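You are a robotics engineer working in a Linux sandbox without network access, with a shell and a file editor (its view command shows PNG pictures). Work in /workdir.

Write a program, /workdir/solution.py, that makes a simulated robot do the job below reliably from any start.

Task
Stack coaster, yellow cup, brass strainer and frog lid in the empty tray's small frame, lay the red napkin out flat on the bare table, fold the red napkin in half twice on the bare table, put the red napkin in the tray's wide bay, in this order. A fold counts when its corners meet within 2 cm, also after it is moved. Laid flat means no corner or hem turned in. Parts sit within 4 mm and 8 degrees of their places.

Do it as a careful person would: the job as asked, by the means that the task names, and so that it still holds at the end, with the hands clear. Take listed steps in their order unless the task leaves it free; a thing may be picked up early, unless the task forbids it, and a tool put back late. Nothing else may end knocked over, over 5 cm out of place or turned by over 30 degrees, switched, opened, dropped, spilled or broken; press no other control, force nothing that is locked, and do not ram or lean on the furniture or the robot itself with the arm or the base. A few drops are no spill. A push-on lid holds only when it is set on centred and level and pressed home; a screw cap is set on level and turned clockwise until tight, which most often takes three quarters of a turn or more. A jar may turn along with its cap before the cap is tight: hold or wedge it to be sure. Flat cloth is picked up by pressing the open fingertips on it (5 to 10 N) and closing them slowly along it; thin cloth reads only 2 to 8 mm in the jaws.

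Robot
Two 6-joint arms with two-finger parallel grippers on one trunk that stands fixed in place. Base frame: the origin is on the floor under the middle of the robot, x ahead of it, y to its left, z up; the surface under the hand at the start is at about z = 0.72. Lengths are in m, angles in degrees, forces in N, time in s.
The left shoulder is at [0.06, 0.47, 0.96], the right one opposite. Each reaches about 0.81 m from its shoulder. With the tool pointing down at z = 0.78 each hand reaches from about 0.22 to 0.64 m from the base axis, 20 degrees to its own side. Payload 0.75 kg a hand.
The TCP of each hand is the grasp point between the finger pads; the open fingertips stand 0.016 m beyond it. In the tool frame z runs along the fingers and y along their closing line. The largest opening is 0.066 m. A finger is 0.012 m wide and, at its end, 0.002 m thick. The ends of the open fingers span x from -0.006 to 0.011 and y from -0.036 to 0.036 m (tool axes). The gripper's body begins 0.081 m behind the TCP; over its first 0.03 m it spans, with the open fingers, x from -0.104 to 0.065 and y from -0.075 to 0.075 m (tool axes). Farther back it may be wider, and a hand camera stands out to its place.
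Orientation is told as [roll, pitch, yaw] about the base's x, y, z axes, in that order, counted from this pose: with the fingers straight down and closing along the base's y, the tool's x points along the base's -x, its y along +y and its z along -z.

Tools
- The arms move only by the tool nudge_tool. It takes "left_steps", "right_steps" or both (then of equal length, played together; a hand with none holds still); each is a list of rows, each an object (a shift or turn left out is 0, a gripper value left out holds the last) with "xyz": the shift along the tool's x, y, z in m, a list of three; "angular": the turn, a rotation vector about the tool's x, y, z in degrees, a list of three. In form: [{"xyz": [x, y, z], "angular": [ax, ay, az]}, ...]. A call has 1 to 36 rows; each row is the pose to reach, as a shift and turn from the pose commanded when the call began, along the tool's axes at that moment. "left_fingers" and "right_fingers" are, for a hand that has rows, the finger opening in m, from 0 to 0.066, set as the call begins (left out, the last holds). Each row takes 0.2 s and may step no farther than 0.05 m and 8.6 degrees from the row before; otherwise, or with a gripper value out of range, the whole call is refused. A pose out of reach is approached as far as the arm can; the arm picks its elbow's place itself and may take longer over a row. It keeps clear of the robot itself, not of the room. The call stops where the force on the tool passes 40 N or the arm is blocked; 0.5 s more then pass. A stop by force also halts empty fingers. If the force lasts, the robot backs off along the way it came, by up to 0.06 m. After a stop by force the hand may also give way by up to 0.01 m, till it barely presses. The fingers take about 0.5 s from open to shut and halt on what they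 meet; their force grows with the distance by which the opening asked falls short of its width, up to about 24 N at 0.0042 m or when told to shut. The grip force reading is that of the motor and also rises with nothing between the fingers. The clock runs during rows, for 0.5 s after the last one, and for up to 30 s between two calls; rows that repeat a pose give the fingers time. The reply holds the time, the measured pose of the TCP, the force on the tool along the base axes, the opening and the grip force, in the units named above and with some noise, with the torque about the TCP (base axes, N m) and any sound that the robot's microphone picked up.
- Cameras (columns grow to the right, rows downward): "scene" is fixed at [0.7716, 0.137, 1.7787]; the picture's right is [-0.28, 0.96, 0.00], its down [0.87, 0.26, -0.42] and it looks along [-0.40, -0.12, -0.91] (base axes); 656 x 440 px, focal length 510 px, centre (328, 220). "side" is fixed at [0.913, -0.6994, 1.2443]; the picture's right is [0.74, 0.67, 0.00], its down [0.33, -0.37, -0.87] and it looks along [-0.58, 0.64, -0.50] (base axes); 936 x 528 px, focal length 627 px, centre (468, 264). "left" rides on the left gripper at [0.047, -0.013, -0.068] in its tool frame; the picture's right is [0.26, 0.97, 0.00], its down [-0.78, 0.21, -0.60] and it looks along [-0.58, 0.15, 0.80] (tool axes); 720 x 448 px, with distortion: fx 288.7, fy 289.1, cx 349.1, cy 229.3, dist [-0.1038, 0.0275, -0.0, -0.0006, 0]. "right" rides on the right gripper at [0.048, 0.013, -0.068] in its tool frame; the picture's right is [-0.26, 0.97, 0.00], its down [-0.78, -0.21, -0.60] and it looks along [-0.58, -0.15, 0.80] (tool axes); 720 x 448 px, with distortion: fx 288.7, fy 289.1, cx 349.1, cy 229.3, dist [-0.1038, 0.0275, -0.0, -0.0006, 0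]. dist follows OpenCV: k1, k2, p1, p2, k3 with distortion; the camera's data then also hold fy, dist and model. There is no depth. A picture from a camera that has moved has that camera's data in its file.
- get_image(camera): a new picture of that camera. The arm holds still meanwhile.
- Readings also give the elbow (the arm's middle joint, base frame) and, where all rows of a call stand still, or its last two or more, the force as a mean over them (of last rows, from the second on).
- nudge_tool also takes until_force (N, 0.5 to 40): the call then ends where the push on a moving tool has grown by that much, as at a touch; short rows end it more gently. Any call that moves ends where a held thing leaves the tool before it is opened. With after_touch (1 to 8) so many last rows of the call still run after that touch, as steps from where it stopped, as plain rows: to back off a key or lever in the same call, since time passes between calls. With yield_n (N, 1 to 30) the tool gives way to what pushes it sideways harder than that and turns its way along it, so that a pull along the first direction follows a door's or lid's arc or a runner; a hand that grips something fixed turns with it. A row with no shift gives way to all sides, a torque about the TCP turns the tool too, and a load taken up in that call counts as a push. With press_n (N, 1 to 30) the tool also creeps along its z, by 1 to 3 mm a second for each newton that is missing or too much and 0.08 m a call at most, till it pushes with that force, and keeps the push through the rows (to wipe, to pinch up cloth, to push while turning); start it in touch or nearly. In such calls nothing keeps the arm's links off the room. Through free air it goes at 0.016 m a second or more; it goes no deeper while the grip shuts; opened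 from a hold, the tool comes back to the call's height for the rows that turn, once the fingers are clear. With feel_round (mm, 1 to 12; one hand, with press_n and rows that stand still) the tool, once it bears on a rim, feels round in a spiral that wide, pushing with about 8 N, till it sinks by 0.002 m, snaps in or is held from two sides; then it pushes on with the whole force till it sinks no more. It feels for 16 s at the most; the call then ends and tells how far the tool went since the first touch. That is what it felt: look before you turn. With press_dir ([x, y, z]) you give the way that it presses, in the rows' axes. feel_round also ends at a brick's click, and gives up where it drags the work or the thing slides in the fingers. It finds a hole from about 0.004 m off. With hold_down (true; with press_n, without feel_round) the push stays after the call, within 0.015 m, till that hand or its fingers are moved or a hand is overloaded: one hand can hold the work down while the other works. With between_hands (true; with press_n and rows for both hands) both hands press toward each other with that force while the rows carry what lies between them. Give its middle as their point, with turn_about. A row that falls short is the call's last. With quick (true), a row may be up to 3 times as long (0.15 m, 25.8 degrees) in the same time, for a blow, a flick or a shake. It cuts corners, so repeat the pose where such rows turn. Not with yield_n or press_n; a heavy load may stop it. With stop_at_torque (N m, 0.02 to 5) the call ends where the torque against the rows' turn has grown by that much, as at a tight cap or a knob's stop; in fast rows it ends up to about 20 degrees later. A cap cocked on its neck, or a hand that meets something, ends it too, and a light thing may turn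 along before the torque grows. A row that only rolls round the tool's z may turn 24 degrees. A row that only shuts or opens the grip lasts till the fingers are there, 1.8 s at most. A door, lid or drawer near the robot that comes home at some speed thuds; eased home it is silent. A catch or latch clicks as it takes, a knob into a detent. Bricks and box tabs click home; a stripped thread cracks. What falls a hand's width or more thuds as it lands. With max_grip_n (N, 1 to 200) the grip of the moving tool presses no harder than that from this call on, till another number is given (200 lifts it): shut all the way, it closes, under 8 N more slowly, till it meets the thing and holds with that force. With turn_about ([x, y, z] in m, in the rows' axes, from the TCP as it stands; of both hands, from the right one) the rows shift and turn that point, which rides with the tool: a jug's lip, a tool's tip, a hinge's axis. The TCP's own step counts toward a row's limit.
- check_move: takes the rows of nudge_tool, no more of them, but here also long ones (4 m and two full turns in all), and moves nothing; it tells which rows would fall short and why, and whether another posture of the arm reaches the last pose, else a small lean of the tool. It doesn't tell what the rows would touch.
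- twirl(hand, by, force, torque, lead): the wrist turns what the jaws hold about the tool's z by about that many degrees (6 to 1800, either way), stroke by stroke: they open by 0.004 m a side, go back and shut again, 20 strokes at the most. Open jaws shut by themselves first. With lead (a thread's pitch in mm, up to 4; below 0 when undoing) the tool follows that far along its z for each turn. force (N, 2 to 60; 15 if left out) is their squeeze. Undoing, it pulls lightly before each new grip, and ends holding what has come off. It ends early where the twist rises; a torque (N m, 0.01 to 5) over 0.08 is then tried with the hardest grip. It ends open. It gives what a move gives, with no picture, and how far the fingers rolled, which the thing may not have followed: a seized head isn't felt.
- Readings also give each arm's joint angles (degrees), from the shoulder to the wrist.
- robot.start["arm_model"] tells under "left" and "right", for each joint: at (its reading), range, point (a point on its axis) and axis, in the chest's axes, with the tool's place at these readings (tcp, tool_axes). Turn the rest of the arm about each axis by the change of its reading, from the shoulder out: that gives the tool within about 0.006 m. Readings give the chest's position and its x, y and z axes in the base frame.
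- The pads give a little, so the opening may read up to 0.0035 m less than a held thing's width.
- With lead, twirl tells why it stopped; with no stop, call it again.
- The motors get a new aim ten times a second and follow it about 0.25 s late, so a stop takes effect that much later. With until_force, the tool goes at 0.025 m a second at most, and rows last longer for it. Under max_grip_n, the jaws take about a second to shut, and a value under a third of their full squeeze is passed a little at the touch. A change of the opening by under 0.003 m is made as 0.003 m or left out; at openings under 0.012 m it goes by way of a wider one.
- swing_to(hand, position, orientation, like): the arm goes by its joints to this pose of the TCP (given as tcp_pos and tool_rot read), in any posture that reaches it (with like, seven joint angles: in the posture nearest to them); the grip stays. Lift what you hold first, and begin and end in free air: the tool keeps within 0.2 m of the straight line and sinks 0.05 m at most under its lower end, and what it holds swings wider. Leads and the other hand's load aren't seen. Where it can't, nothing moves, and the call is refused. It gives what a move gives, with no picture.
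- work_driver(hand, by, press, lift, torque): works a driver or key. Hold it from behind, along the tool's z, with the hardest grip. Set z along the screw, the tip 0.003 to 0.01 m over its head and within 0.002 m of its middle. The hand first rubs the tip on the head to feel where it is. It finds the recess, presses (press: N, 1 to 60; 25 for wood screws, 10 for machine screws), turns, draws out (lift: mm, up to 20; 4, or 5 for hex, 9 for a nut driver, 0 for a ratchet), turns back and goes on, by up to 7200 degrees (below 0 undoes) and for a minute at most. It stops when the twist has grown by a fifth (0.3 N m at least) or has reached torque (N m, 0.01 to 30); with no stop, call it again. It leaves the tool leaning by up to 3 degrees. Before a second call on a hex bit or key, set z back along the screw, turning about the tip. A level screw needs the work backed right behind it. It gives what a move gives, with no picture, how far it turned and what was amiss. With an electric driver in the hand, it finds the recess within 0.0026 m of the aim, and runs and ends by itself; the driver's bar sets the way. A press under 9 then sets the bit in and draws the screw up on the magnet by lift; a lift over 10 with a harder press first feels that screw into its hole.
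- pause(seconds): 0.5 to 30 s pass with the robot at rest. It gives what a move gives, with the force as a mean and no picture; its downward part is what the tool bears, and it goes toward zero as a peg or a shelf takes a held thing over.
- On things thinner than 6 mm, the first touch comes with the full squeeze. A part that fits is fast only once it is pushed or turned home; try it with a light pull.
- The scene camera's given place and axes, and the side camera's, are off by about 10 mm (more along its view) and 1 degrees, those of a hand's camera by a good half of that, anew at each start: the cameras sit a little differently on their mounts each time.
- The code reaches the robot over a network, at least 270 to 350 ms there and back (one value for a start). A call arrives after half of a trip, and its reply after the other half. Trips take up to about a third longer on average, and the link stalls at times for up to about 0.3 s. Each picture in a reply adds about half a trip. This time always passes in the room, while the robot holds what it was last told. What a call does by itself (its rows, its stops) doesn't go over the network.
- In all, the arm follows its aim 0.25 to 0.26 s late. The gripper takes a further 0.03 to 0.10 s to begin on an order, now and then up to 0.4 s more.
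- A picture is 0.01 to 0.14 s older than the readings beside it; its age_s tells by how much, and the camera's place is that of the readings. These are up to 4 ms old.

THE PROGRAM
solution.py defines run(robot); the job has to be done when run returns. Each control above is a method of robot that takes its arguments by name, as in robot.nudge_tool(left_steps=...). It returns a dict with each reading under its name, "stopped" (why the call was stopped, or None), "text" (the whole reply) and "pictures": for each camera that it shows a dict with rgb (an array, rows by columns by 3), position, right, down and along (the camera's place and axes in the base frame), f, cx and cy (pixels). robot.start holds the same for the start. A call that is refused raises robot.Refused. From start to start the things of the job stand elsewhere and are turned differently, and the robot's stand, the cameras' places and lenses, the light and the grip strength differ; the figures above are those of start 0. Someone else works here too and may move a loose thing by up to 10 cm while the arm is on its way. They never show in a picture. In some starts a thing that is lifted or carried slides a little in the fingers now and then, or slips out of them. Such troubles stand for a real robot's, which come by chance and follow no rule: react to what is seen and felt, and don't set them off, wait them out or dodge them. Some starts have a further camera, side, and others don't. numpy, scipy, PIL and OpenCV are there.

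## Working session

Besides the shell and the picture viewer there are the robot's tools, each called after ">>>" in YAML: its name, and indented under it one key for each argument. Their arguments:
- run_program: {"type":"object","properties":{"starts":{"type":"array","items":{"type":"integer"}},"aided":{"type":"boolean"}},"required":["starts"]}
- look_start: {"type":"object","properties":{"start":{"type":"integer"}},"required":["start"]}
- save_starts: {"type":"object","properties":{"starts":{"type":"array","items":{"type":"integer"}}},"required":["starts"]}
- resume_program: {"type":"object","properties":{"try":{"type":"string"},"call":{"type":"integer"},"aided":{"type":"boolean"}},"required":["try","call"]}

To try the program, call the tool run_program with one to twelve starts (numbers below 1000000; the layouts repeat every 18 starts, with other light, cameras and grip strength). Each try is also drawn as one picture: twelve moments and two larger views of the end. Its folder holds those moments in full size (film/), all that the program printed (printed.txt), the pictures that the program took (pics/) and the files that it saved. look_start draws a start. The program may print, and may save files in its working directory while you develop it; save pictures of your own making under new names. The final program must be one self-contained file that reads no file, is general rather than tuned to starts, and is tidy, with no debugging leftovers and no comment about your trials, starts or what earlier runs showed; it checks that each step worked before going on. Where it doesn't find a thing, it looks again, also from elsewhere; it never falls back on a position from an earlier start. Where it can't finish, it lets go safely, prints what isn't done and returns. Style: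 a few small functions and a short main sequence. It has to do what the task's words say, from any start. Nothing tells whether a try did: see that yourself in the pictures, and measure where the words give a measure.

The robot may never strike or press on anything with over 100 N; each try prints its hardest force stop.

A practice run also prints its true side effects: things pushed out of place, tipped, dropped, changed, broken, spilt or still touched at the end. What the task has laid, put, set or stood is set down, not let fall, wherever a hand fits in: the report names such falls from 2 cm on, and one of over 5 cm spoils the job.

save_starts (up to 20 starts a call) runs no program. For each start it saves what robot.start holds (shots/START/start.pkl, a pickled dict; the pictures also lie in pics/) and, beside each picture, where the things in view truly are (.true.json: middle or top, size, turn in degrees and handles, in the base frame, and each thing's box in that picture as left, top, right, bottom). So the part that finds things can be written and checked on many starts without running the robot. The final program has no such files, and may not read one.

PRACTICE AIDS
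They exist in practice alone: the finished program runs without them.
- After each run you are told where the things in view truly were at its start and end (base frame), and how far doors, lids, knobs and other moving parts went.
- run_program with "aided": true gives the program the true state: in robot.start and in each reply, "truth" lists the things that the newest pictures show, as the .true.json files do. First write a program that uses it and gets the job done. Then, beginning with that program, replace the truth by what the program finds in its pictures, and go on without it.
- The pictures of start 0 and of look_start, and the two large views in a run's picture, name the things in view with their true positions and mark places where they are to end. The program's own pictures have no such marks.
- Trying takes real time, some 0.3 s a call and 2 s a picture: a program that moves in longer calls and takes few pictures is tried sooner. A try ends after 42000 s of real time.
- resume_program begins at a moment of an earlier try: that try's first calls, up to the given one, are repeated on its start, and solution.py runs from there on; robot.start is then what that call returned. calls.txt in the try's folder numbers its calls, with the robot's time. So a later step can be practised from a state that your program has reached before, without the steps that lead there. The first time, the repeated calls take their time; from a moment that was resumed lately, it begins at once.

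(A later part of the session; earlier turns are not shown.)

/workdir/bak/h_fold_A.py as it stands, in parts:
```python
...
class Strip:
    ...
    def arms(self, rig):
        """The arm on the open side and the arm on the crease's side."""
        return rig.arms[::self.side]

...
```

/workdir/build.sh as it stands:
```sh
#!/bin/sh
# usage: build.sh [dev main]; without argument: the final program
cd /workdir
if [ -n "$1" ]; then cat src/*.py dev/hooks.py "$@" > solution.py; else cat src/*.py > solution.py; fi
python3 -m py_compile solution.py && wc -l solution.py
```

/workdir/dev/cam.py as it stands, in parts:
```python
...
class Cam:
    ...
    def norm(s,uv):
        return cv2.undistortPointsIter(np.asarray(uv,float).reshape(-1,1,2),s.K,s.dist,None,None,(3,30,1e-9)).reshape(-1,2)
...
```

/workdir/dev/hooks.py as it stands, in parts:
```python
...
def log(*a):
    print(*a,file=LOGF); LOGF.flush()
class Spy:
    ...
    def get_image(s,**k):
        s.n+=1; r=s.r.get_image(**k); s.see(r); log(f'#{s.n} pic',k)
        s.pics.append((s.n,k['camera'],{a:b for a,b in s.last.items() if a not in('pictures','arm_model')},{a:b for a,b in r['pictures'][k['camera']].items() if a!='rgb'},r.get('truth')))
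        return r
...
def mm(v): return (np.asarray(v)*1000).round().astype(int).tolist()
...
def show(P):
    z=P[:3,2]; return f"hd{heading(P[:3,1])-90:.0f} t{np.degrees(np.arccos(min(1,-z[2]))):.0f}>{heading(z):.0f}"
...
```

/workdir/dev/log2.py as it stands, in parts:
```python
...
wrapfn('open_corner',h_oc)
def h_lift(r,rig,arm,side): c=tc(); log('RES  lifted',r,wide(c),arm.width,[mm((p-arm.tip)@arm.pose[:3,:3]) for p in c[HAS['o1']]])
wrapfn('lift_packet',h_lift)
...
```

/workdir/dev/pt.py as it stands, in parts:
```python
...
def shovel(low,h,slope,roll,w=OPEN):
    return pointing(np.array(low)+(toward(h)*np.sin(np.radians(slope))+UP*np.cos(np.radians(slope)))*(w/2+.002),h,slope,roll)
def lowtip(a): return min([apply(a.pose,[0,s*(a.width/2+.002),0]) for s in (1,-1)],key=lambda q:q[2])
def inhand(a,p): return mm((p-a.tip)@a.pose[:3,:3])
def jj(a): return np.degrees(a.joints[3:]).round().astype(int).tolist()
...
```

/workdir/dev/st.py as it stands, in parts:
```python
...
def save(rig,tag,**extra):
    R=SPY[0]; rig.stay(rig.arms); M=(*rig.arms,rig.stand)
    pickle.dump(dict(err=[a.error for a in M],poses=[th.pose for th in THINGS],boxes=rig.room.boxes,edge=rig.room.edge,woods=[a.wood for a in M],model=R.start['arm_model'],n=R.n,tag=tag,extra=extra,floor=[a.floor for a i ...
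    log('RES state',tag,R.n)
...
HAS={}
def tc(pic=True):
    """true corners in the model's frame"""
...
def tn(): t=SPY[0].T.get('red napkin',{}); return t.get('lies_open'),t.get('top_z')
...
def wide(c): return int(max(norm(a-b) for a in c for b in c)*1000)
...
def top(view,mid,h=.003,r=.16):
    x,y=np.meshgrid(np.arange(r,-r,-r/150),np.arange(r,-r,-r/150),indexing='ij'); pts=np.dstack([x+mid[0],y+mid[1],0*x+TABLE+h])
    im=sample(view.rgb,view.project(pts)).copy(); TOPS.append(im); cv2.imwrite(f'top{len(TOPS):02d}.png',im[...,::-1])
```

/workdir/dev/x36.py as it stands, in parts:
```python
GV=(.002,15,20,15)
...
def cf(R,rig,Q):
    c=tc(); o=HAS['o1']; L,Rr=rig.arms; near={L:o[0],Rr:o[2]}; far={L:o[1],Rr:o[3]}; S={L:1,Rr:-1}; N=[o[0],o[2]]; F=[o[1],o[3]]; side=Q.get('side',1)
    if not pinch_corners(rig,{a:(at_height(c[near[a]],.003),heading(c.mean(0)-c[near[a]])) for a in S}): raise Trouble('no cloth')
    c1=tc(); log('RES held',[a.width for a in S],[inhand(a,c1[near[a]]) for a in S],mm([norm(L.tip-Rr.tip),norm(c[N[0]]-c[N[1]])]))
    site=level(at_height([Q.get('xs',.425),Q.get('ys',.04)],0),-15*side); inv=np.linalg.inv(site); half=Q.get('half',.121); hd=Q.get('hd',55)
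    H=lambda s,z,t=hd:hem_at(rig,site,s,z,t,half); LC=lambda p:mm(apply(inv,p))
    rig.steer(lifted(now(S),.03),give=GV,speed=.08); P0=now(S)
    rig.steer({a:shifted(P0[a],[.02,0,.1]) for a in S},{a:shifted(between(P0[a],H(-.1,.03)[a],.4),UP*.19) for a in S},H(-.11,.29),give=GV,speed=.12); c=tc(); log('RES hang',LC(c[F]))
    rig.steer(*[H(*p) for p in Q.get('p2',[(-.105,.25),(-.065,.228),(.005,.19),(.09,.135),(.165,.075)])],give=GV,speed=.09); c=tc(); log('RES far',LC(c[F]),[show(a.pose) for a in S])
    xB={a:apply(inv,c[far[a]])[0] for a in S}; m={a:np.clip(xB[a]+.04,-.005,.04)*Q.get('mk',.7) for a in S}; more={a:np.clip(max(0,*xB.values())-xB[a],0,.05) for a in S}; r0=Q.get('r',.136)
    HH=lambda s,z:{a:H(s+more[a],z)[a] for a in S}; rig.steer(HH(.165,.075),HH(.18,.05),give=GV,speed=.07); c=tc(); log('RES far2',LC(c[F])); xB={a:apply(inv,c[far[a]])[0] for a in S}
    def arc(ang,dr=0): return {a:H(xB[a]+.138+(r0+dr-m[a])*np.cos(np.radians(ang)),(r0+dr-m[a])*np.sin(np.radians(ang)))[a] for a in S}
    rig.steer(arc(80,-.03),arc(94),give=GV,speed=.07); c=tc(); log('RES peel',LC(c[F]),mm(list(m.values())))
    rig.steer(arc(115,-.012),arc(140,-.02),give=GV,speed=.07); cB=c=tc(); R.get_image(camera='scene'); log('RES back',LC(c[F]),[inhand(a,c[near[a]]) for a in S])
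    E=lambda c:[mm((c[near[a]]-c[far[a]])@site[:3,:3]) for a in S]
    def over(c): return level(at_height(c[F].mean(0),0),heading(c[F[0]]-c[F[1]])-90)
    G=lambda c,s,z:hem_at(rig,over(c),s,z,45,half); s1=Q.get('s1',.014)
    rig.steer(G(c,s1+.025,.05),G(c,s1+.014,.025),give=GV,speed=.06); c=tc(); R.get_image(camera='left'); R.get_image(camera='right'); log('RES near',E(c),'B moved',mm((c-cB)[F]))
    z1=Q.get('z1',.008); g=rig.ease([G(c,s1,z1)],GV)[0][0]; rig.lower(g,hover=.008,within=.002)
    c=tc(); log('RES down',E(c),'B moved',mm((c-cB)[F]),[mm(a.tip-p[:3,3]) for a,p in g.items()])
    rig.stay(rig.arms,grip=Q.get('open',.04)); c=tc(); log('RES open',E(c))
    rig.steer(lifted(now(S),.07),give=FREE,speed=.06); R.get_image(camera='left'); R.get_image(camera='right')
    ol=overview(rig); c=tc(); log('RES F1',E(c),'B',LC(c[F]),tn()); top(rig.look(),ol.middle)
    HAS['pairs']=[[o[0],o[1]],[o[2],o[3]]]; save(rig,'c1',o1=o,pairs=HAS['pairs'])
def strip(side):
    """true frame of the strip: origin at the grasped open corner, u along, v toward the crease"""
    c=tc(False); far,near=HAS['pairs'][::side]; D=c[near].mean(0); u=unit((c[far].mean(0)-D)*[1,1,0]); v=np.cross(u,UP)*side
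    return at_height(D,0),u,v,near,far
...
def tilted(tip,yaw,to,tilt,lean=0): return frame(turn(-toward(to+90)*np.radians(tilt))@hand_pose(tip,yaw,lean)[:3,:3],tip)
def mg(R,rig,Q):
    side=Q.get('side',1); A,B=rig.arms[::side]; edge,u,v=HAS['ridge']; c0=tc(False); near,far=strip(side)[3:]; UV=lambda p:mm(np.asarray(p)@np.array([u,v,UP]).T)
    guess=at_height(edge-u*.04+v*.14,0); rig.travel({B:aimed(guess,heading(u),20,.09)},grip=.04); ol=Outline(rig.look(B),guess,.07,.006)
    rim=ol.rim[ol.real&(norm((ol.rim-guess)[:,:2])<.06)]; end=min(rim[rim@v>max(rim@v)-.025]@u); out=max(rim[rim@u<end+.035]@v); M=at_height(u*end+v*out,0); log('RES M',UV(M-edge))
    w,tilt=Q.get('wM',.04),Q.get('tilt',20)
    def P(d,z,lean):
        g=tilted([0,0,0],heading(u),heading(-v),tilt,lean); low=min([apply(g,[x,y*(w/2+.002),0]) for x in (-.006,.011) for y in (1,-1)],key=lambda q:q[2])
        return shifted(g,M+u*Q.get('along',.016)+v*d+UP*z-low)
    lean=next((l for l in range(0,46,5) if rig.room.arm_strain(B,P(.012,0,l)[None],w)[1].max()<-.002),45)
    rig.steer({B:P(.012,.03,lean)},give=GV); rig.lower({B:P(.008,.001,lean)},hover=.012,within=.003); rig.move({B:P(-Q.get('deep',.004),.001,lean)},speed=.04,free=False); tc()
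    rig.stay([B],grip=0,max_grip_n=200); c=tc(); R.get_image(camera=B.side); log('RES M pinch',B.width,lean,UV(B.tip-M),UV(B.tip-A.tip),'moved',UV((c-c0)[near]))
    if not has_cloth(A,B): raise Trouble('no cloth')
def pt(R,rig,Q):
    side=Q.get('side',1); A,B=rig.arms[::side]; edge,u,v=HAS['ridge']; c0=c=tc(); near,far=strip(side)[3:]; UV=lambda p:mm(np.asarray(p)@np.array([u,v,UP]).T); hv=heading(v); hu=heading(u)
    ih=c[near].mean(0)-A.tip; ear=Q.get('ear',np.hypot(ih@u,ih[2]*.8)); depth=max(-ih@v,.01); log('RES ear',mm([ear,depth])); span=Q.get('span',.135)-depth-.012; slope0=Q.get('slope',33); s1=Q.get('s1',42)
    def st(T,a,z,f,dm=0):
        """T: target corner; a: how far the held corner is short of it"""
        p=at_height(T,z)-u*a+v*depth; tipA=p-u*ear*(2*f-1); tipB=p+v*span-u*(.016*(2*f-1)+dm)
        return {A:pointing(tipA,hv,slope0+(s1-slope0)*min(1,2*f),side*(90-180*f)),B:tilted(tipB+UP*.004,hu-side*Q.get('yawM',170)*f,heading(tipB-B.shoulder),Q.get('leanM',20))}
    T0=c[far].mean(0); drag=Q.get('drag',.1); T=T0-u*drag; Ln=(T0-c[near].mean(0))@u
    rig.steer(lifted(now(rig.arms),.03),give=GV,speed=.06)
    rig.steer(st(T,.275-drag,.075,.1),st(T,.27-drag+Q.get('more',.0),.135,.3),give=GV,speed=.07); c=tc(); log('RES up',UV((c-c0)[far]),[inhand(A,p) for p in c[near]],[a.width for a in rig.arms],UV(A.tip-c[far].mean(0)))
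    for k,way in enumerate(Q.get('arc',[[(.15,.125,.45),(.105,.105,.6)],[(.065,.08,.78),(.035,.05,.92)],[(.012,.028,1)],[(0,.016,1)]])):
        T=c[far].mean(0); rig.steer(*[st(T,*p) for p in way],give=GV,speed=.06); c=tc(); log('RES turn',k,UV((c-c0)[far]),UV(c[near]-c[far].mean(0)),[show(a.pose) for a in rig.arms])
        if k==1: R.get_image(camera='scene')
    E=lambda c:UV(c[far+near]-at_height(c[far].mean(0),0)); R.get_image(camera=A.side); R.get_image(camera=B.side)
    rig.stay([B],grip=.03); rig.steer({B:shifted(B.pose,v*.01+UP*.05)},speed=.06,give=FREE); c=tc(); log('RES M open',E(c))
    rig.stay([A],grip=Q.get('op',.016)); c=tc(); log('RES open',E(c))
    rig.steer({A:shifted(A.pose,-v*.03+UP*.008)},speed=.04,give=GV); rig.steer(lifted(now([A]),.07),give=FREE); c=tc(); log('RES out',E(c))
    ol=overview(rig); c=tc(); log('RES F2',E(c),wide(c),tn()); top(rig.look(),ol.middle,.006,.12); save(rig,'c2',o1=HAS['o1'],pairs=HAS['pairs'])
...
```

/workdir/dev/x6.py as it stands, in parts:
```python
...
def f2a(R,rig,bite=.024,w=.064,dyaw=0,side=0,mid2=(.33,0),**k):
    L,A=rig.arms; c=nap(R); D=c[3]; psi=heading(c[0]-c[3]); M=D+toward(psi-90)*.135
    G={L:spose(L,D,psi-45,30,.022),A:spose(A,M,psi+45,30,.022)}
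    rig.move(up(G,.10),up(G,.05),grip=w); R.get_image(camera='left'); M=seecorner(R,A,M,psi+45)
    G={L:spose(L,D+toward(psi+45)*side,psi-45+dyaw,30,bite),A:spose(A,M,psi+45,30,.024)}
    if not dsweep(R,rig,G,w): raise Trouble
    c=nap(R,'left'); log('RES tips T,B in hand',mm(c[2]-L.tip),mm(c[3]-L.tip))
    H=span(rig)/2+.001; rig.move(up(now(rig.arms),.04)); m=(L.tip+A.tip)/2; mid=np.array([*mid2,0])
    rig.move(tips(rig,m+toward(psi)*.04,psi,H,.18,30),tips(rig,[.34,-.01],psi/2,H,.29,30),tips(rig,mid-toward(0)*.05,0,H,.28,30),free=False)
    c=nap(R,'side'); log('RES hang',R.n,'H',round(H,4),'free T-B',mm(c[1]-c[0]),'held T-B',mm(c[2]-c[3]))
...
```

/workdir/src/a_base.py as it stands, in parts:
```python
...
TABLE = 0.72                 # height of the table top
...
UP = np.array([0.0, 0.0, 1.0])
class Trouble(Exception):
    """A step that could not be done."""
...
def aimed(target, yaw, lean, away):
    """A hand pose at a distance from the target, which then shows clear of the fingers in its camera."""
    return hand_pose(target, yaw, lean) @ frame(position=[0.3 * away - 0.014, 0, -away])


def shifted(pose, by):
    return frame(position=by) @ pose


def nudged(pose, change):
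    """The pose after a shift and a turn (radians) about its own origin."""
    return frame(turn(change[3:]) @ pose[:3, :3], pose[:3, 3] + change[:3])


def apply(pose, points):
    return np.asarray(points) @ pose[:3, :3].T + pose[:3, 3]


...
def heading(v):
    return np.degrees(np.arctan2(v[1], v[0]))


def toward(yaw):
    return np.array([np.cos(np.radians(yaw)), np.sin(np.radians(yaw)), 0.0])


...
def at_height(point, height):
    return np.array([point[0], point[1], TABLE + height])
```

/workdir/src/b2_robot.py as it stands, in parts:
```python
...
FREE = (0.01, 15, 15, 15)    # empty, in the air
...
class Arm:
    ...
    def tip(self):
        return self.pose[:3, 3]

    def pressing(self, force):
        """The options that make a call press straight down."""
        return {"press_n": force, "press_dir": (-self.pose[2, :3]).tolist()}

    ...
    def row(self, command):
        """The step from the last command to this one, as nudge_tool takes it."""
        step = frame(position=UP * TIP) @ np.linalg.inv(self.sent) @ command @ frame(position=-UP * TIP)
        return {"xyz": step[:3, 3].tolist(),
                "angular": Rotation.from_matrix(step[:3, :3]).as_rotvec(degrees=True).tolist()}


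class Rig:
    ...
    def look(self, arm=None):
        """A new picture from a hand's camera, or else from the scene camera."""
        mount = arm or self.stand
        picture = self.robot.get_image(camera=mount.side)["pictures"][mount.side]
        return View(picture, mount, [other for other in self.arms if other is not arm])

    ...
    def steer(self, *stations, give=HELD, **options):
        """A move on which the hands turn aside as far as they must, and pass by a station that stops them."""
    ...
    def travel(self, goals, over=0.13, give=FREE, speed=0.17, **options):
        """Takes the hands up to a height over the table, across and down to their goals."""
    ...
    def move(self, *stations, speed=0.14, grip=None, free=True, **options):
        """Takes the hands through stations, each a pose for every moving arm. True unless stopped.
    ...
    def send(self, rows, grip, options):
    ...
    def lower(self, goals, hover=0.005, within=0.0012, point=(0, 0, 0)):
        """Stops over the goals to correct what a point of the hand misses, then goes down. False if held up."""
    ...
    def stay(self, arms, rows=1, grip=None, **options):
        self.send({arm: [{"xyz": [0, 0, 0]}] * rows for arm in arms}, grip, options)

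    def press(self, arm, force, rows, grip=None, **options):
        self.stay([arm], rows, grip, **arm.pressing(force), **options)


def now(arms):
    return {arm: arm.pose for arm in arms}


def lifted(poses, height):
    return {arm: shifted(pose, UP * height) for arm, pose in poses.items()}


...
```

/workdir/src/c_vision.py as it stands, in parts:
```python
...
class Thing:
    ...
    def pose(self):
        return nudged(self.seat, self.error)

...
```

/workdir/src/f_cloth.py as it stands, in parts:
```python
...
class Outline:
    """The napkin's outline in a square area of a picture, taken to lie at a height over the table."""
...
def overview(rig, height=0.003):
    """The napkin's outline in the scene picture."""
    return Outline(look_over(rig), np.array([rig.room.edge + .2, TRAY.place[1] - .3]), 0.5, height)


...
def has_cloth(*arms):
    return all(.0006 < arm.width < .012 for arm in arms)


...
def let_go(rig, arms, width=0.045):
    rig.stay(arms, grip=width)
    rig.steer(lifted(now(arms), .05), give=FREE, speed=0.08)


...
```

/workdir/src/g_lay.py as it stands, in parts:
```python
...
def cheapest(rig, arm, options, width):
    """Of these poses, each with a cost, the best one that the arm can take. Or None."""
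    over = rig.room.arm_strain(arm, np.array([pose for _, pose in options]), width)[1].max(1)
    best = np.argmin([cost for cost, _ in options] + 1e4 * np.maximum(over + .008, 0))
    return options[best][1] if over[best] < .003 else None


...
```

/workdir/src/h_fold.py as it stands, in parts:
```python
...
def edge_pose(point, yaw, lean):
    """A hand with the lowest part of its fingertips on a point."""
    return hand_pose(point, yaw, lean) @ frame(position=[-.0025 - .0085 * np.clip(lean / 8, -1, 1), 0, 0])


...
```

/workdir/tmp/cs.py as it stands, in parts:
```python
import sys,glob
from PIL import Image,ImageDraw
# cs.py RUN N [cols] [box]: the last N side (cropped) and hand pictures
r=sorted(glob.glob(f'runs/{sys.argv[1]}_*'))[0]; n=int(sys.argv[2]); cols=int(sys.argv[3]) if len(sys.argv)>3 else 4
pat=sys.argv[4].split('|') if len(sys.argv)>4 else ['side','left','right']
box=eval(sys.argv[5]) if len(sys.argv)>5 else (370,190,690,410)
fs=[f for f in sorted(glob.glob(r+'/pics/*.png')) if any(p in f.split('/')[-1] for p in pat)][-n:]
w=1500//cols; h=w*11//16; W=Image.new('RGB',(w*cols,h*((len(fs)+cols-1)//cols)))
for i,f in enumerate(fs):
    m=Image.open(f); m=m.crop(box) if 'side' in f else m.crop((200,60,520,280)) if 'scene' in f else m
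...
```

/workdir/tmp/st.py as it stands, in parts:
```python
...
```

View /workdir/tmp/v.png

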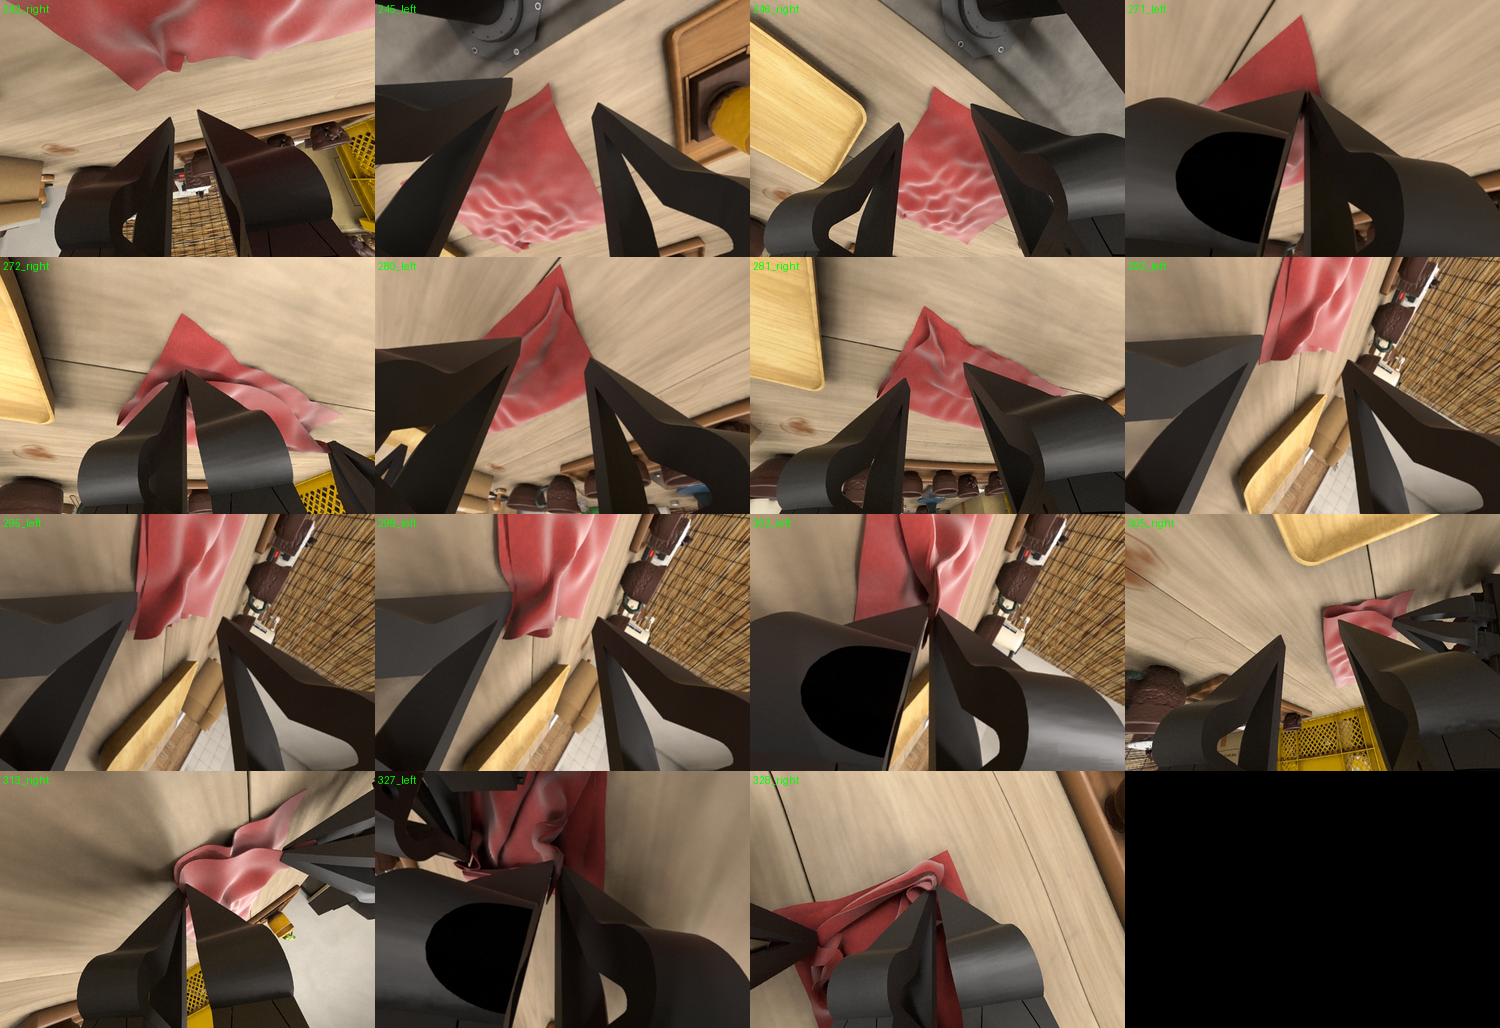

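```bash
cd /workdir && cat > dev/x38.py <<'E'
def edge_grip(edge,n,h,lean,tilt,w,out=.004):
    """outer fingertip on the table just outside an edge whose inward normal is n"""
    g=tilted([0,0,0],h,heading(n),tilt,lean); x=.0025+.0085*np.clip(lean/8,-1,1); low=min([apply(g,[x,y*w/2,0]) for y in (1,-1)],key=lambda q:q@n)
    return shifted(g,at_height(edge-n*out,0)-low)
def nip(R,rig,a,edge,n,h,Q,lean0=0):
    w,t0,t1,f=Q.get('w',.046),Q.get('t0',8),Q.get('t1',16),Q.get('f',6)
    g=cheapest(rig,a,[(abs(l-lean0),edge_grip(edge,n,h,l,t0,w)) for l in range(-30,46,5)],w); log('RES nip',a.side[0],show(g),Q)
    rig.travel({a:shifted(g,UP*.04)},over=.08,grip=w,max_grip_n=200); rig.lower({a:g},hover=.018,within=.002); rig.press(a,f,3); L=[]; ax=np.cross(n,UP)
    note=lambda:L.append((round(a.width*1000),mm([(a.tip-g[:3,3])@n,a.tip[2]-TABLE]),round(float(np.degrees(np.arcsin(a.pose[:3,2]@n)))))); note(); R.get_image(camera=a.side)
    ws=Q.get('ws',(.034,.023,.012)); last=w
    for x in ws:
        ch=np.r_[n*(last-x)/2*Q.get('follow',.7),ax*np.radians(t1-t0)/len(ws)]; last=x
        rig.send({a:[a.row(nudged(a.sent,ch*s)) for s in (.5,1,1)]},x,a.pressing(f)); note()
        if x==ws[1]: R.get_image(camera=a.side)
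    rig.stay([a],grip=0); note(); log('RES   ',*L,a.width)
def dn(R,rig,Q):
    side=Q.get('side',1); A,B=rig.arms[::side]
    for q in Q.get('qs',[{}]):
        c0=tc(); D,u,v,near,far=strip(side); UV=lambda p:mm(np.asarray(p)@np.array([u,v,UP]).T)
        edge=at_height(D+u*(max((c0[near]-D)@u)+q.get('e',.018))+v*min((c0[near]-D)@v),0); HAS['ridge']=(edge,u,v); HAS['c00']=c0
        nip(R,rig,A,edge,v,heading(-u),q); c=tc(); log('RES   moved',UV((c-c0)[near]),UV((c-c0)[far]))
        p0=A.pose; rig.steer({A:shifted(p0,UP*.04)},give=GV,speed=.05); c=tc(); R.get_image(camera=A.side); ih=[inhand(A,p) for p in c[near]]; log('RES   lifted',ih,mm(c[near][:,2]-TABLE),mm([A.tip[2]-TABLE]))
        HAS['grip']=(q.get('e',.018)+np.ptp((c0[near]-D)@u)/2,q.get('w',.046)-.004-np.ptp((c0[near]-D)@v)/2)
        if min(c[near][:,2])>TABLE+.015 and not q.get('test'): return
        rig.move({A:shifted(p0,UP*.008+v*.012)},speed=.04); let_go(rig,[A]); c=tc(); log('RES   back',UV((c-c0)[near]),UV((c-c0)[far]))
    raise Trouble('no pair')
def mn(R,rig,Q):
    side=Q.get('side',1); A,B=rig.arms[::side]; edge,u,v=HAS['ridge']; c0=tc(False); near,far=strip(side)[3:]; UV=lambda p:mm(np.asarray(p)@np.array([u,v,UP]).T)
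    rig.steer({A:tilted(at_height(edge+v*HAS['grip'][1],.012),heading(-u),heading(v),25,30)},give=GV,speed=.05)
    guess=at_height(edge-u*.02+v*.14,0); rig.travel({B:aimed(guess,heading(u),20,.09)},grip=.04); ol=Outline(rig.look(B),guess,.07,.006)
    rim=ol.rim[ol.real&(norm((ol.rim-guess)[:,:2])<.06)]; end=min(rim[rim@v>max(rim@v)-.025]@u); out=max(rim[rim@u<end+.035]@v); M=at_height(u*end+v*out,0); log('RES M',UV(M-edge))
    nip(R,rig,B,M+u*.016,-v,heading(u),Q.get('qm',dict(w=.034,ws=(.024,.014),t0=12,t1=18))); c=tc(); R.get_image(camera=B.side); log('RES M pinch',UV(B.tip-M),UV(B.tip-A.tip))
    if not has_cloth(B): raise Trouble('no cloth')
def py(R,rig,Q):
    side=Q.get('side',1); A,B=rig.arms[::side]; edge,u,v=HAS['ridge']; c0=c=tc(); near,far=strip(side)[3:]; UV=lambda p:mm(np.asarray(p)@np.array([u,v,UP]).T); hv=heading(v); hu=heading(u)
    ear,depth=HAS['grip']; depth-=Q.get('dd',.008); span=Q.get('span',.122)-depth
    def st(T,a,z,f):
        p=at_height(T,z)-u*a+v*depth; tipA=p-u*ear*(2*f-1); tipB=p+v*span-u*(.016*(2*f-1))
        return {A:tilted(tipA,hu+side*(180*f-180),hv-side*(45-40*f),Q.get('leanD',35)),B:tilted(tipB+UP*.004,hu-side*Q.get('yawM',170)*f,heading(tipB-B.shoulder)+side*20,Q.get('leanM',25))}
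    T0=c[far].mean(0); drag=Q.get('drag',.1); T=T0-u*drag
    rig.steer(lifted(now(rig.arms),.03),give=GV,speed=.06)
    rig.steer(st(T,.275-drag+.06,.075,.1),st(T,.27-drag,.135,.3),give=GV,speed=.07); c=tc(); log('RES up',UV((c-c0)[far]),[inhand(A,p) for p in c[near]],[a.width for a in rig.arms],UV(A.tip-c[far].mean(0)))
    for k,way in enumerate(Q.get('arc',[[(.15,.125,.45),(.105,.105,.6)],[(.065,.08,.78),(.035,.05,.92)],[(.012,.028,1)],[(0,.018,1)]])):
        T=c[far].mean(0); rig.steer(*[st(T,*p) for p in way],give=GV,speed=.06); c=tc(); log('RES turn',k,UV((c-c0)[far]),UV(c[near]-c[far].mean(0)),[show(a.pose) for a in rig.arms])
        if k==1: R.get_image(camera='scene')
    E=lambda c:UV(c[far+near]-at_height(c[far].mean(0),0)); R.get_image(camera=A.side); R.get_image(camera=B.side); log('RES tips',UV(A.tip-at_height(c[far].mean(0),0)),UV(B.tip-at_height(c[far].mean(0),0)))
    rig.stay([B],grip=.03); rig.steer({B:shifted(B.pose,v*.015+UP*.05)},speed=.06,give=FREE); c=tc(); log('RES M open',E(c))
    rig.stay([A],grip=Q.get('op',.04)); c=tc(); log('RES open',E(c))
    rig.steer({A:shifted(A.pose,-v*.03+UP*.015)},speed=.04,give=GV); rig.steer(lifted(now([A]),.07),give=FREE); c=tc(); log('RES out',E(c)); R.get_image(camera=A.side)
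    ol=overview(rig); c=tc(); log('RES F2',E(c),wide(c),tn()); top(rig.look(),ol.middle,.006,.12); save(rig,'c2',o1=HAS['o1'],pairs=HAS['pairs'])
E
./build.sh dev/st.py dev/pt.py dev/x36.py dev/x38.py; echo "dict(do='dn mn py',qs=[dict(),dict(w=.056,ws=(.042,.028,.014),t0=6,f=9),dict(t0=15,t1=20)])" > dev/q.txt; grep -n "nudge" runs/185_start77/calls.txt | sed -n 1,2p; grep -n "RES state" -B3 runs/185_start77/dev.txt | cut -c1-100; sed -n 280,290p runs/185_start77/calls.txt
```

```text
2032 solution.py
1:1 4.4 s nudge_tool
3:3 10.8 s nudge_tool
120-RES F1 [[12, -9, 1], [4, 5, 6]] B [[-12, 150, 1], [2, -124, 1]] (0.49, 0.743)
121-#247 pic {'camera': 'scene'}
122-#248 t=447.5 rt=182 1 {} l:[0.1572, 0.2164, 0.9909][-1.6, -0.4, -67.1] F[3.1, -6.6, 0.7] w0.0661
123:RES state c1 248
--
233-RES F2 [[-4, 4, 2], [4, -4, 1], [15, 20, 17], [-46, 168, 16]] 179 (0.24, 0.764)
234-#302 pic {'camera': 'scene'}
235-#303 t=524.1 rt=368 1 {} l:[0.1575, 0.2175, 0.9906][-2.4, -0.1, -67.6] F[2.7, -6.0, -0.1] w0.065
236:RES state c2 303
280 490.1 s get_image
281 494.4 s nudge_tool
282 494.7 s get_image
283 495.1 s get_image
284 497.1 s nudge_tool
285 497.4 s get_image
286 498.9 s nudge_tool
287 499.2 s get_image
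288 499.6 s get_image
289 500.1 s get_image
290 501.5 s nudge_tool
```

>>> resume_program:
  try: "runs/185_start77"
  call: 248
  aided: true

```text
start 77: the program ran to its end; ended at 527 s after 61 calls; force stops 0; side effects: none; picture: runs/186_start77/film.png
truly, at the start (base frame, m): wooden coaster middle [0.535, 0.364, 0.728], turned 6.0 degrees; yellow guest cup middle [0.655, 0.22, 0.745], turned 102.0 degrees; brass strainer middle [0.438, 0.171, 0.736], turned 28.0 degrees; frog lid middle [0.332, 0.219, 0.737], turned -62.0 degrees; red napkin middle [0.416, -0.261, 0.738], its own corners [[0.35, -0.178, 0.749], [0.328, -0.314, 0.748], [0.483, -0.345, 0.725], [0.498, -0.195, 0.73]], 31% lying open; bare table top [0.493, 0.14, 0.72], turned -90.0 degrees; tray's wide bay top [0.385, 0.464, 0.726], turned -90.0 degrees; guest tray middle [0.385, 0.42, 0.728], turned -90.0 degrees; bamboo dish middle [0.419, -0.262, 0.731], turned -97.0 degrees; spare wooden slat middle [0.692, 0.485, 0.886], turned -90.0 degrees; white tea cup middle [0.702, 0.558, 0.872], turned 145.0 degrees; purple-banded tea cup middle [0.665, 0.635, 0.876], turned 171.0 degrees; white-rimmed tasting cup middle [0.795, 0.253, 0.754], turned -160.0 degrees
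truly, at the end (base frame, m): wooden coaster middle [0.385, 0.326, 0.734], turned 90.0 degrees; yellow guest cup middle [0.386, 0.325, 0.765], turned 50.0 degrees; brass strainer middle [0.385, 0.324, 0.784], turned 41.0 degrees; frog lid middle [0.385, 0.323, 0.811], turned -25.0 degrees; red napkin middle [0.496, 0.022, 0.725], its own corners [[0.443, 0.174, 0.721], [0.445, 0.157, 0.722], [0.432, -0.098, 0.725], [0.439, -0.102, 0.721]], 47% lying open; bare table top [0.493, 0.14, 0.72], turned -90.0 degrees; tray's wide bay top [0.385, 0.464, 0.726], turned -90.0 degrees; bamboo dish middle [0.419, -0.262, 0.731], turned -97.0 degrees; tea serving jug middle [0.813, -0.169, 0.764], turned -130.0 degrees; black tasting cup middle [0.824, -0.03, 0.756], turned 125.0 degrees; moss-glazed tasting cup middle [0.799, 0.069, 0.754], turned 150.0 degrees; box lid middle [0.62, -0.43, 0.806], turned -85.0 degrees; gift box middle [0.62, -0.43, 0.768], turned -85.0 degrees; wooden tea tray middle [0.815, 0.115, 0.73], turned -91.0 degrees; pitted tasting cup middle [0.827, 0.157, 0.756], turned 175.0 degrees
```

```bash
cd /workdir; grep ^RES runs/186_*/dev.txt | cut -c1-260; python3 tmp/cs.py 186 12 4 "left|right"
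```

```text
RES Q dict(do='dn mn py',qs=[dict(),dict(w=.056,ws=(.042,.028,.014),t0=6,f=9),dict(t0=15,t1=20)])
RES nip l hd-103 t31>-89 {}
RES    (47, [0, 11], 7) (35, [3, 11], 9) (22, [4, 11], 10) (12, [11, 10], 13) (2, [11, 10], 13) 0.0023
RES   moved [[-4, 23, 4], [-1, 26, 0]] [[0, -1, 0], [-1, -1, 0]]
RES   lifted [[-8, -1, 3], [11, -24, 38]] [45, 1] [44]
RES   back [[-2, 10, 0], [-2, 14, 0]] [[-6, -7, 0], [-1, -1, 0]]
RES nip l hd-99 t40>-92 {'w': 0.056, 'ws': (0.042, 0.028, 0.014), 't0': 6, 'f': 9}
RES    (57, [5, 12], 5) (42, [10, 13], 8) (28, [15, 12], 10) (13, [19, 11], 12) (8, [19, 11], 13) 0.0081
RES   moved [[-13, 31, -2], [-5, 43, 0]] [[-7, -4, 0], [-8, -6, 0]]
RES   lifted [[-11, -6, 14], [2, -17, 33]] [26, 1] [31]
RES   back [[-5, 17, 0], [-6, 27, 0]] [[-10, -6, 0], [-7, -6, 0]]
RES nip l hd-93 t33>-69 {'t0': 15, 't1': 20}
RES    (45, [2, 14], 13) (34, [8, 13], 15) (24, [12, 12], 16) (12, [14, 11], 18) (2, [13, 10], 18) 0.0022
RES   moved [[-9, 30, -1], [-1, 27, -1]] [[-1, 0, 0], [-2, -1, 0]]
RES   lifted [[-9, -2, 9], [0, -18, 31]] [28, 1] [32]
RES   back [[-5, 7, -2], [-2, 5, 0]] [[-1, 0, 0], [-2, -1, 0]]
RES Trouble no pair
```

View /workdir/tmp/v.png

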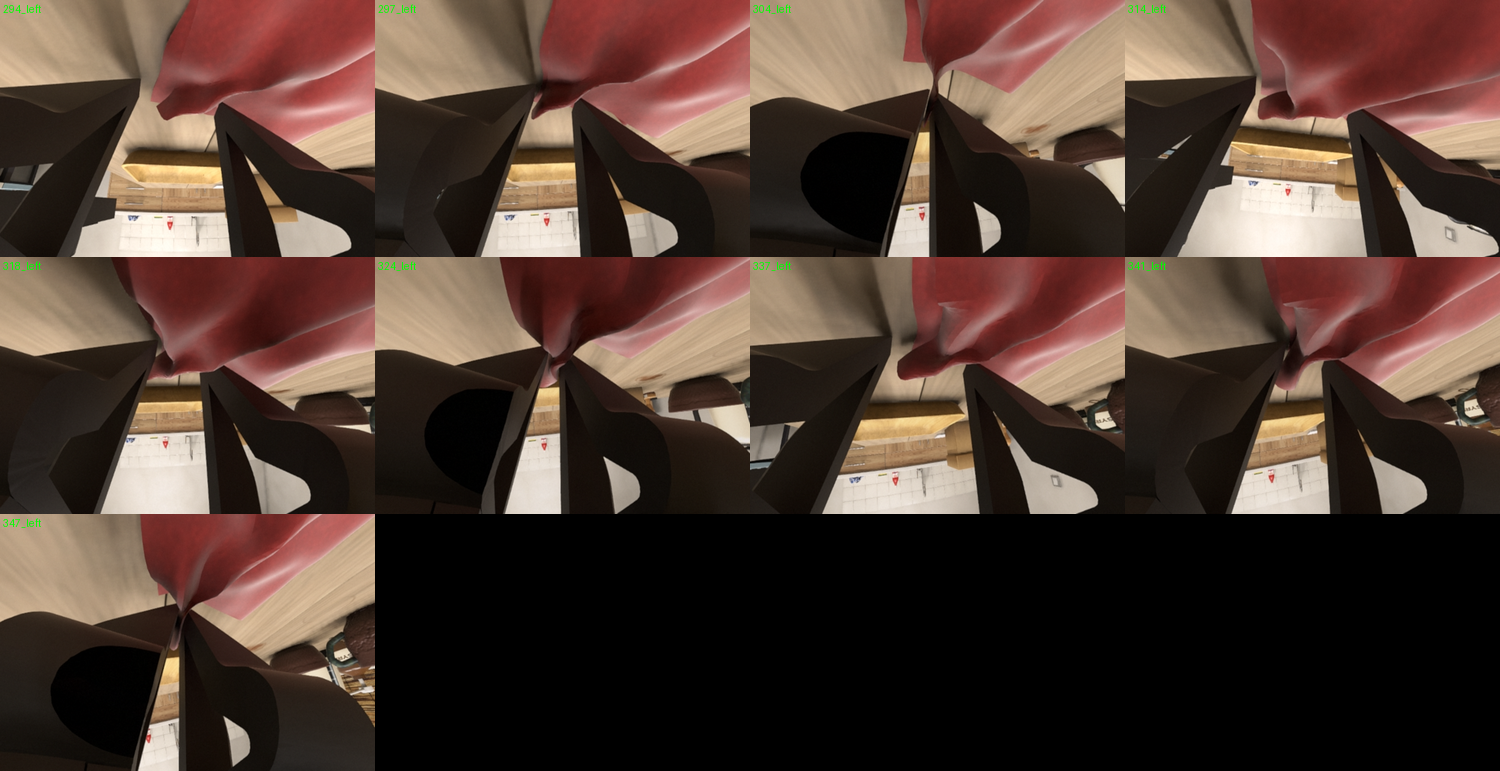

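```bash
cd /workdir && cat > dev/x39.py <<'E'
def ps(R,rig,Q):
    side=Q.get('side',1); A,B=rig.arms[::side]
    for q in Q.get('qs',[{}]):
        c0=tc(); D,u,v,near,far=strip(side); UV=lambda p:mm(np.asarray(p)@np.array([u,v,UP]).T); cu,cv=(c0[near]-D)@u,(c0[near]-D)@v; log('RES pair',UV(c0[near]-D),q)
        lean,hb=q.get('lean',40),heading(u)+side*q.get('yb',15); e=max(cu)+q.get('push',.022)
        PB=lambda a,z,l=lean:{B:edge_pose(at_height(D+u*a+v*(max(cv)+q.get('inset',.014)),z),hb,l)}; low=lambda:apply(B.pose,[.011,0,0])
        w,slope,h=q.get('wg',.05),q.get('slope',33),heading(v)-side*q.get('skew',10); z=q.get('zc',.003); edge=at_height(D+u*(e+q.get('es',.028))+v*max(cv),0)
        F=lambda d,zz:{A:shovel(edge-u*.0025+toward(h)*d+UP*zz,h,slope,90*side,w)}
        rig.travel({**F(-.035,.04),**PB(min(cu)-.02,.04)},over=.12,grip=w); rig.move(F(-.025,.015),speed=.06)
        rig.move(PB(min(cu)-.02,.015),grip=.016,speed=.05); rig.move(PB(min(cu)-.018,q.get('zb',.001)),speed=.03,free=False); L=[UV(low()-D)]
        rig.move(PB(e,q.get('zb',.001)),speed=.03,free=False); L.append(UV(low()-D)); c=tc(); R.get_image(camera=A.side); log('RES push',*L,UV((c-c0)[near]),UV((c-c0)[far]),tn())
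        edge=edge+u*((low()-D)@u-e); rig.move(F(-.016,.01),speed=.04); L=[UV(lowtip(A)-edge)]
        ok=rig.move(F(-.01,z),speed=.02,free=False); L.append(UV(lowtip(A)-edge))
        ok=rig.move(F(q.get('d1',.02),z),speed=.03,free=False); R.get_image(camera=A.side); L.append((ok,UV(lowtip(A)-edge),UV((tc()-c0)[near])))
        rig.move(PB(e-.03,.004),PB(e-.05,.04),speed=.05); R.get_image(camera=A.side); L.append(UV((tc()-c0)[near]))
        if q.get('d2'): rig.move(F(q['d2'],z),speed=.03,free=False)
        log('RES scoop',*L); rig.stay([A],grip=0,max_grip_n=200); c=tc(); R.get_image(camera=A.side)
        log('RES   w',A.width,'tip',UV(A.tip-edge),'moved',UV((c-c0)[near]),'in',[inhand(A,p) for p in c[near]],jj(A)); HAS['ridge']=(edge,u,v)
        p0=A.pose; rig.move({A:shifted(p0,UP*.04)},speed=.05); c=tc(); R.get_image(camera=A.side); R.get_image(camera=B.side); log('RES   lifted',[inhand(A,p) for p in c[near]],mm(c[near][:,2]-TABLE)); rig.move({A:p0},speed=.05)
        if min(c[near][:,2])>TABLE+.015 and not q.get('test'): return
        rig.stay([A],grip=.03); rig.move(F(-.03,.012),speed=.04); rig.steer(lifted(now([A]),.06),give=FREE)
    raise Trouble('no pair')
E
./build.sh dev/st.py dev/pt.py dev/x36.py dev/x39.py; echo "dict(do='ps mg pt',wM=.032,deep=.002,qs=[dict(),dict(push=.032,zb=-.001),dict(push=.032,zb=-.001,es=.04,zc=.001)])" > dev/q.txt
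```

```text
2004 solution.py
```

>>> resume_program:
  try: "runs/185_start77"
  call: 248
  aided: true

```text
start 77: the program ran to its end; ended at 546 s after 78 calls; force stops 0; side effects: guest napkin is still touched; picture: runs/187_start77/film.png
truly, at the start (base frame, m): wooden coaster middle [0.535, 0.364, 0.728], turned 6.0 degrees; yellow guest cup middle [0.655, 0.22, 0.745], turned 102.0 degrees; brass strainer middle [0.438, 0.171, 0.736], turned 28.0 degrees; frog lid middle [0.332, 0.219, 0.737], turned -62.0 degrees; red napkin middle [0.416, -0.261, 0.738], its own corners [[0.35, -0.178, 0.749], [0.328, -0.314, 0.748], [0.483, -0.345, 0.725], [0.498, -0.195, 0.73]], 31% lying open; bare table top [0.493, 0.14, 0.72], turned -90.0 degrees; tray's wide bay top [0.385, 0.464, 0.726], turned -90.0 degrees; guest tray middle [0.385, 0.42, 0.728], turned -90.0 degrees; bamboo dish middle [0.419, -0.262, 0.731], turned -97.0 degrees; spare wooden slat middle [0.692, 0.485, 0.886], turned -90.0 degrees; white tea cup middle [0.702, 0.558, 0.872], turned 145.0 degrees; purple-banded tea cup middle [0.665, 0.635, 0.876], turned 171.0 degrees; white-rimmed tasting cup middle [0.795, 0.253, 0.754], turned -160.0 degrees
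truly, at the end (base frame, m): wooden coaster middle [0.385, 0.326, 0.734], turned 90.0 degrees; yellow guest cup middle [0.386, 0.325, 0.765], turned 50.0 degrees; brass strainer middle [0.385, 0.324, 0.784], turned 41.0 degrees; frog lid middle [0.385, 0.323, 0.811], turned -25.0 degrees; red napkin middle [0.356, -0.049, 0.727], its own corners [[0.289, 0.01, 0.721], [0.3, 0.006, 0.724], [0.307, 0.004, 0.765], [0.324, -0.007, 0.764]], 25% lying open; bare table top [0.493, 0.14, 0.72], turned -90.0 degrees; tray's wide bay top [0.385, 0.464, 0.726], turned -90.0 degrees; bamboo dish middle [0.419, -0.262, 0.731], turned -97.0 degrees; moss-glazed tasting cup middle [0.799, 0.069, 0.754], turned 150.0 degrees; black tasting cup middle [0.824, -0.03, 0.756], turned 125.0 degrees; tea serving jug middle [0.813, -0.169, 0.764], turned -130.0 degrees; wooden tea tray middle [0.815, 0.115, 0.73], turned -91.0 degrees; gift box middle [0.62, -0.43, 0.768], turned -85.0 degrees; box lid middle [0.62, -0.43, 0.806], turned -85.0 degrees; pitted tasting cup middle [0.827, 0.157, 0.756], turned 175.0 degrees
```

```bash
cd /workdir; grep ^RES runs/187_*/dev.txt | cut -c1-260; python3 tmp/cs.py 187 16 4 "left|right"
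```

```text
RES Q dict(do='ps mg pt',wM=.032,deep=.002,qs=[dict(),dict(push=.032,zb=-.001),dict(push=.032,zb=-.001,es=.04,zc=.001)])
RES pair [[3, 2, 7], [-3, -2, 1]] {}
RES push [-18, 16, 1] [26, 16, 0] [[42, -1, -4], [30, 0, -1]] [[0, 0, 0], [0, 0, 0]] (0.46, 0.751)
RES scoop [1, -15, 10] [0, -10, 3] (True, [-9, 19, 3], [[29, 15, -1], [32, 4, -1]]) [[7, 11, 7], [11, 2, 0]]
RES   w 0.0014 tip [-10, 35, 26] moved [[4, 14, 10], [9, 0, 0]] in [[-40, -15, -7], [-43, -38, -13]] [-93, 34, 34]
RES   lifted [[-35, -29, -6], [-45, -63, 6]] [36, 1]
RES pair [[-1, 7, 2], [1, -7, 1]] {'push': 0.032, 'zb': -0.001}
RES push [-18, 21, 1] [33, 21, 1] [[57, -7, 0], [48, 4, 0]] [[0, 0, 0], [0, 0, 0]] (0.45, 0.753)
RES scoop [0, -16, 10] [-2, -9, 2] (True, [-7, 18, 2], [[52, 23, -2], [48, 27, -1]]) [[31, -3, -1], [29, 18, 0]]
RES   w 0.0022 tip [-9, 33, 25] moved [[24, 0, 17], [34, 24, 10]] in [[-34, -20, -20], [-20, -23, -10]] [-94, 34, 35]
RES   lifted [[-33, -15, -22], [-22, -19, -15]] [58, 51]
RES M [-89, 129, 0]
RES M pinch 0.0018 35 [25, -19, 9] [-50, 73, -21] moved [[-1, 1, 0], [-2, 1, 1]]
RES ear [24, 29]
RES up [[-150, -63, 0], [-152, -64, 0]] [[-37, -12, -21], [-14, -27, -6]] [0.002, 0.0018] [-109, 89, 134]
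RES turn 0 [[-198, -104, 0], [-199, -105, 0]] [[-60, 77, 144], [-75, 80, 127]] ['hd1 t48>-11', 'hd-22 t21>43']
RES turn 1 [[-184, -106, 0], [-183, -104, 0]] [[-36, 36, 85], [-55, 45, 84]] ['hd47 t42>-10', 'hd-78 t20>48']
RES turn 2 [[-183, -112, 0], [-187, -113, 0]] [[-4, 32, 60], [-18, 44, 56]] ['hd57 t40>12', 'hd-93 t15>50']
RES turn 3 [[-179, -115, 2], [-186, -115, 0]] [[-1, 19, 45], [-11, 25, 42]] ['hd67 t40>27', 'hd-91 t15>73']
RES  STRAIN 7.1 ['hd-92 t15>72']
RES Trouble no clear way for the arms
```

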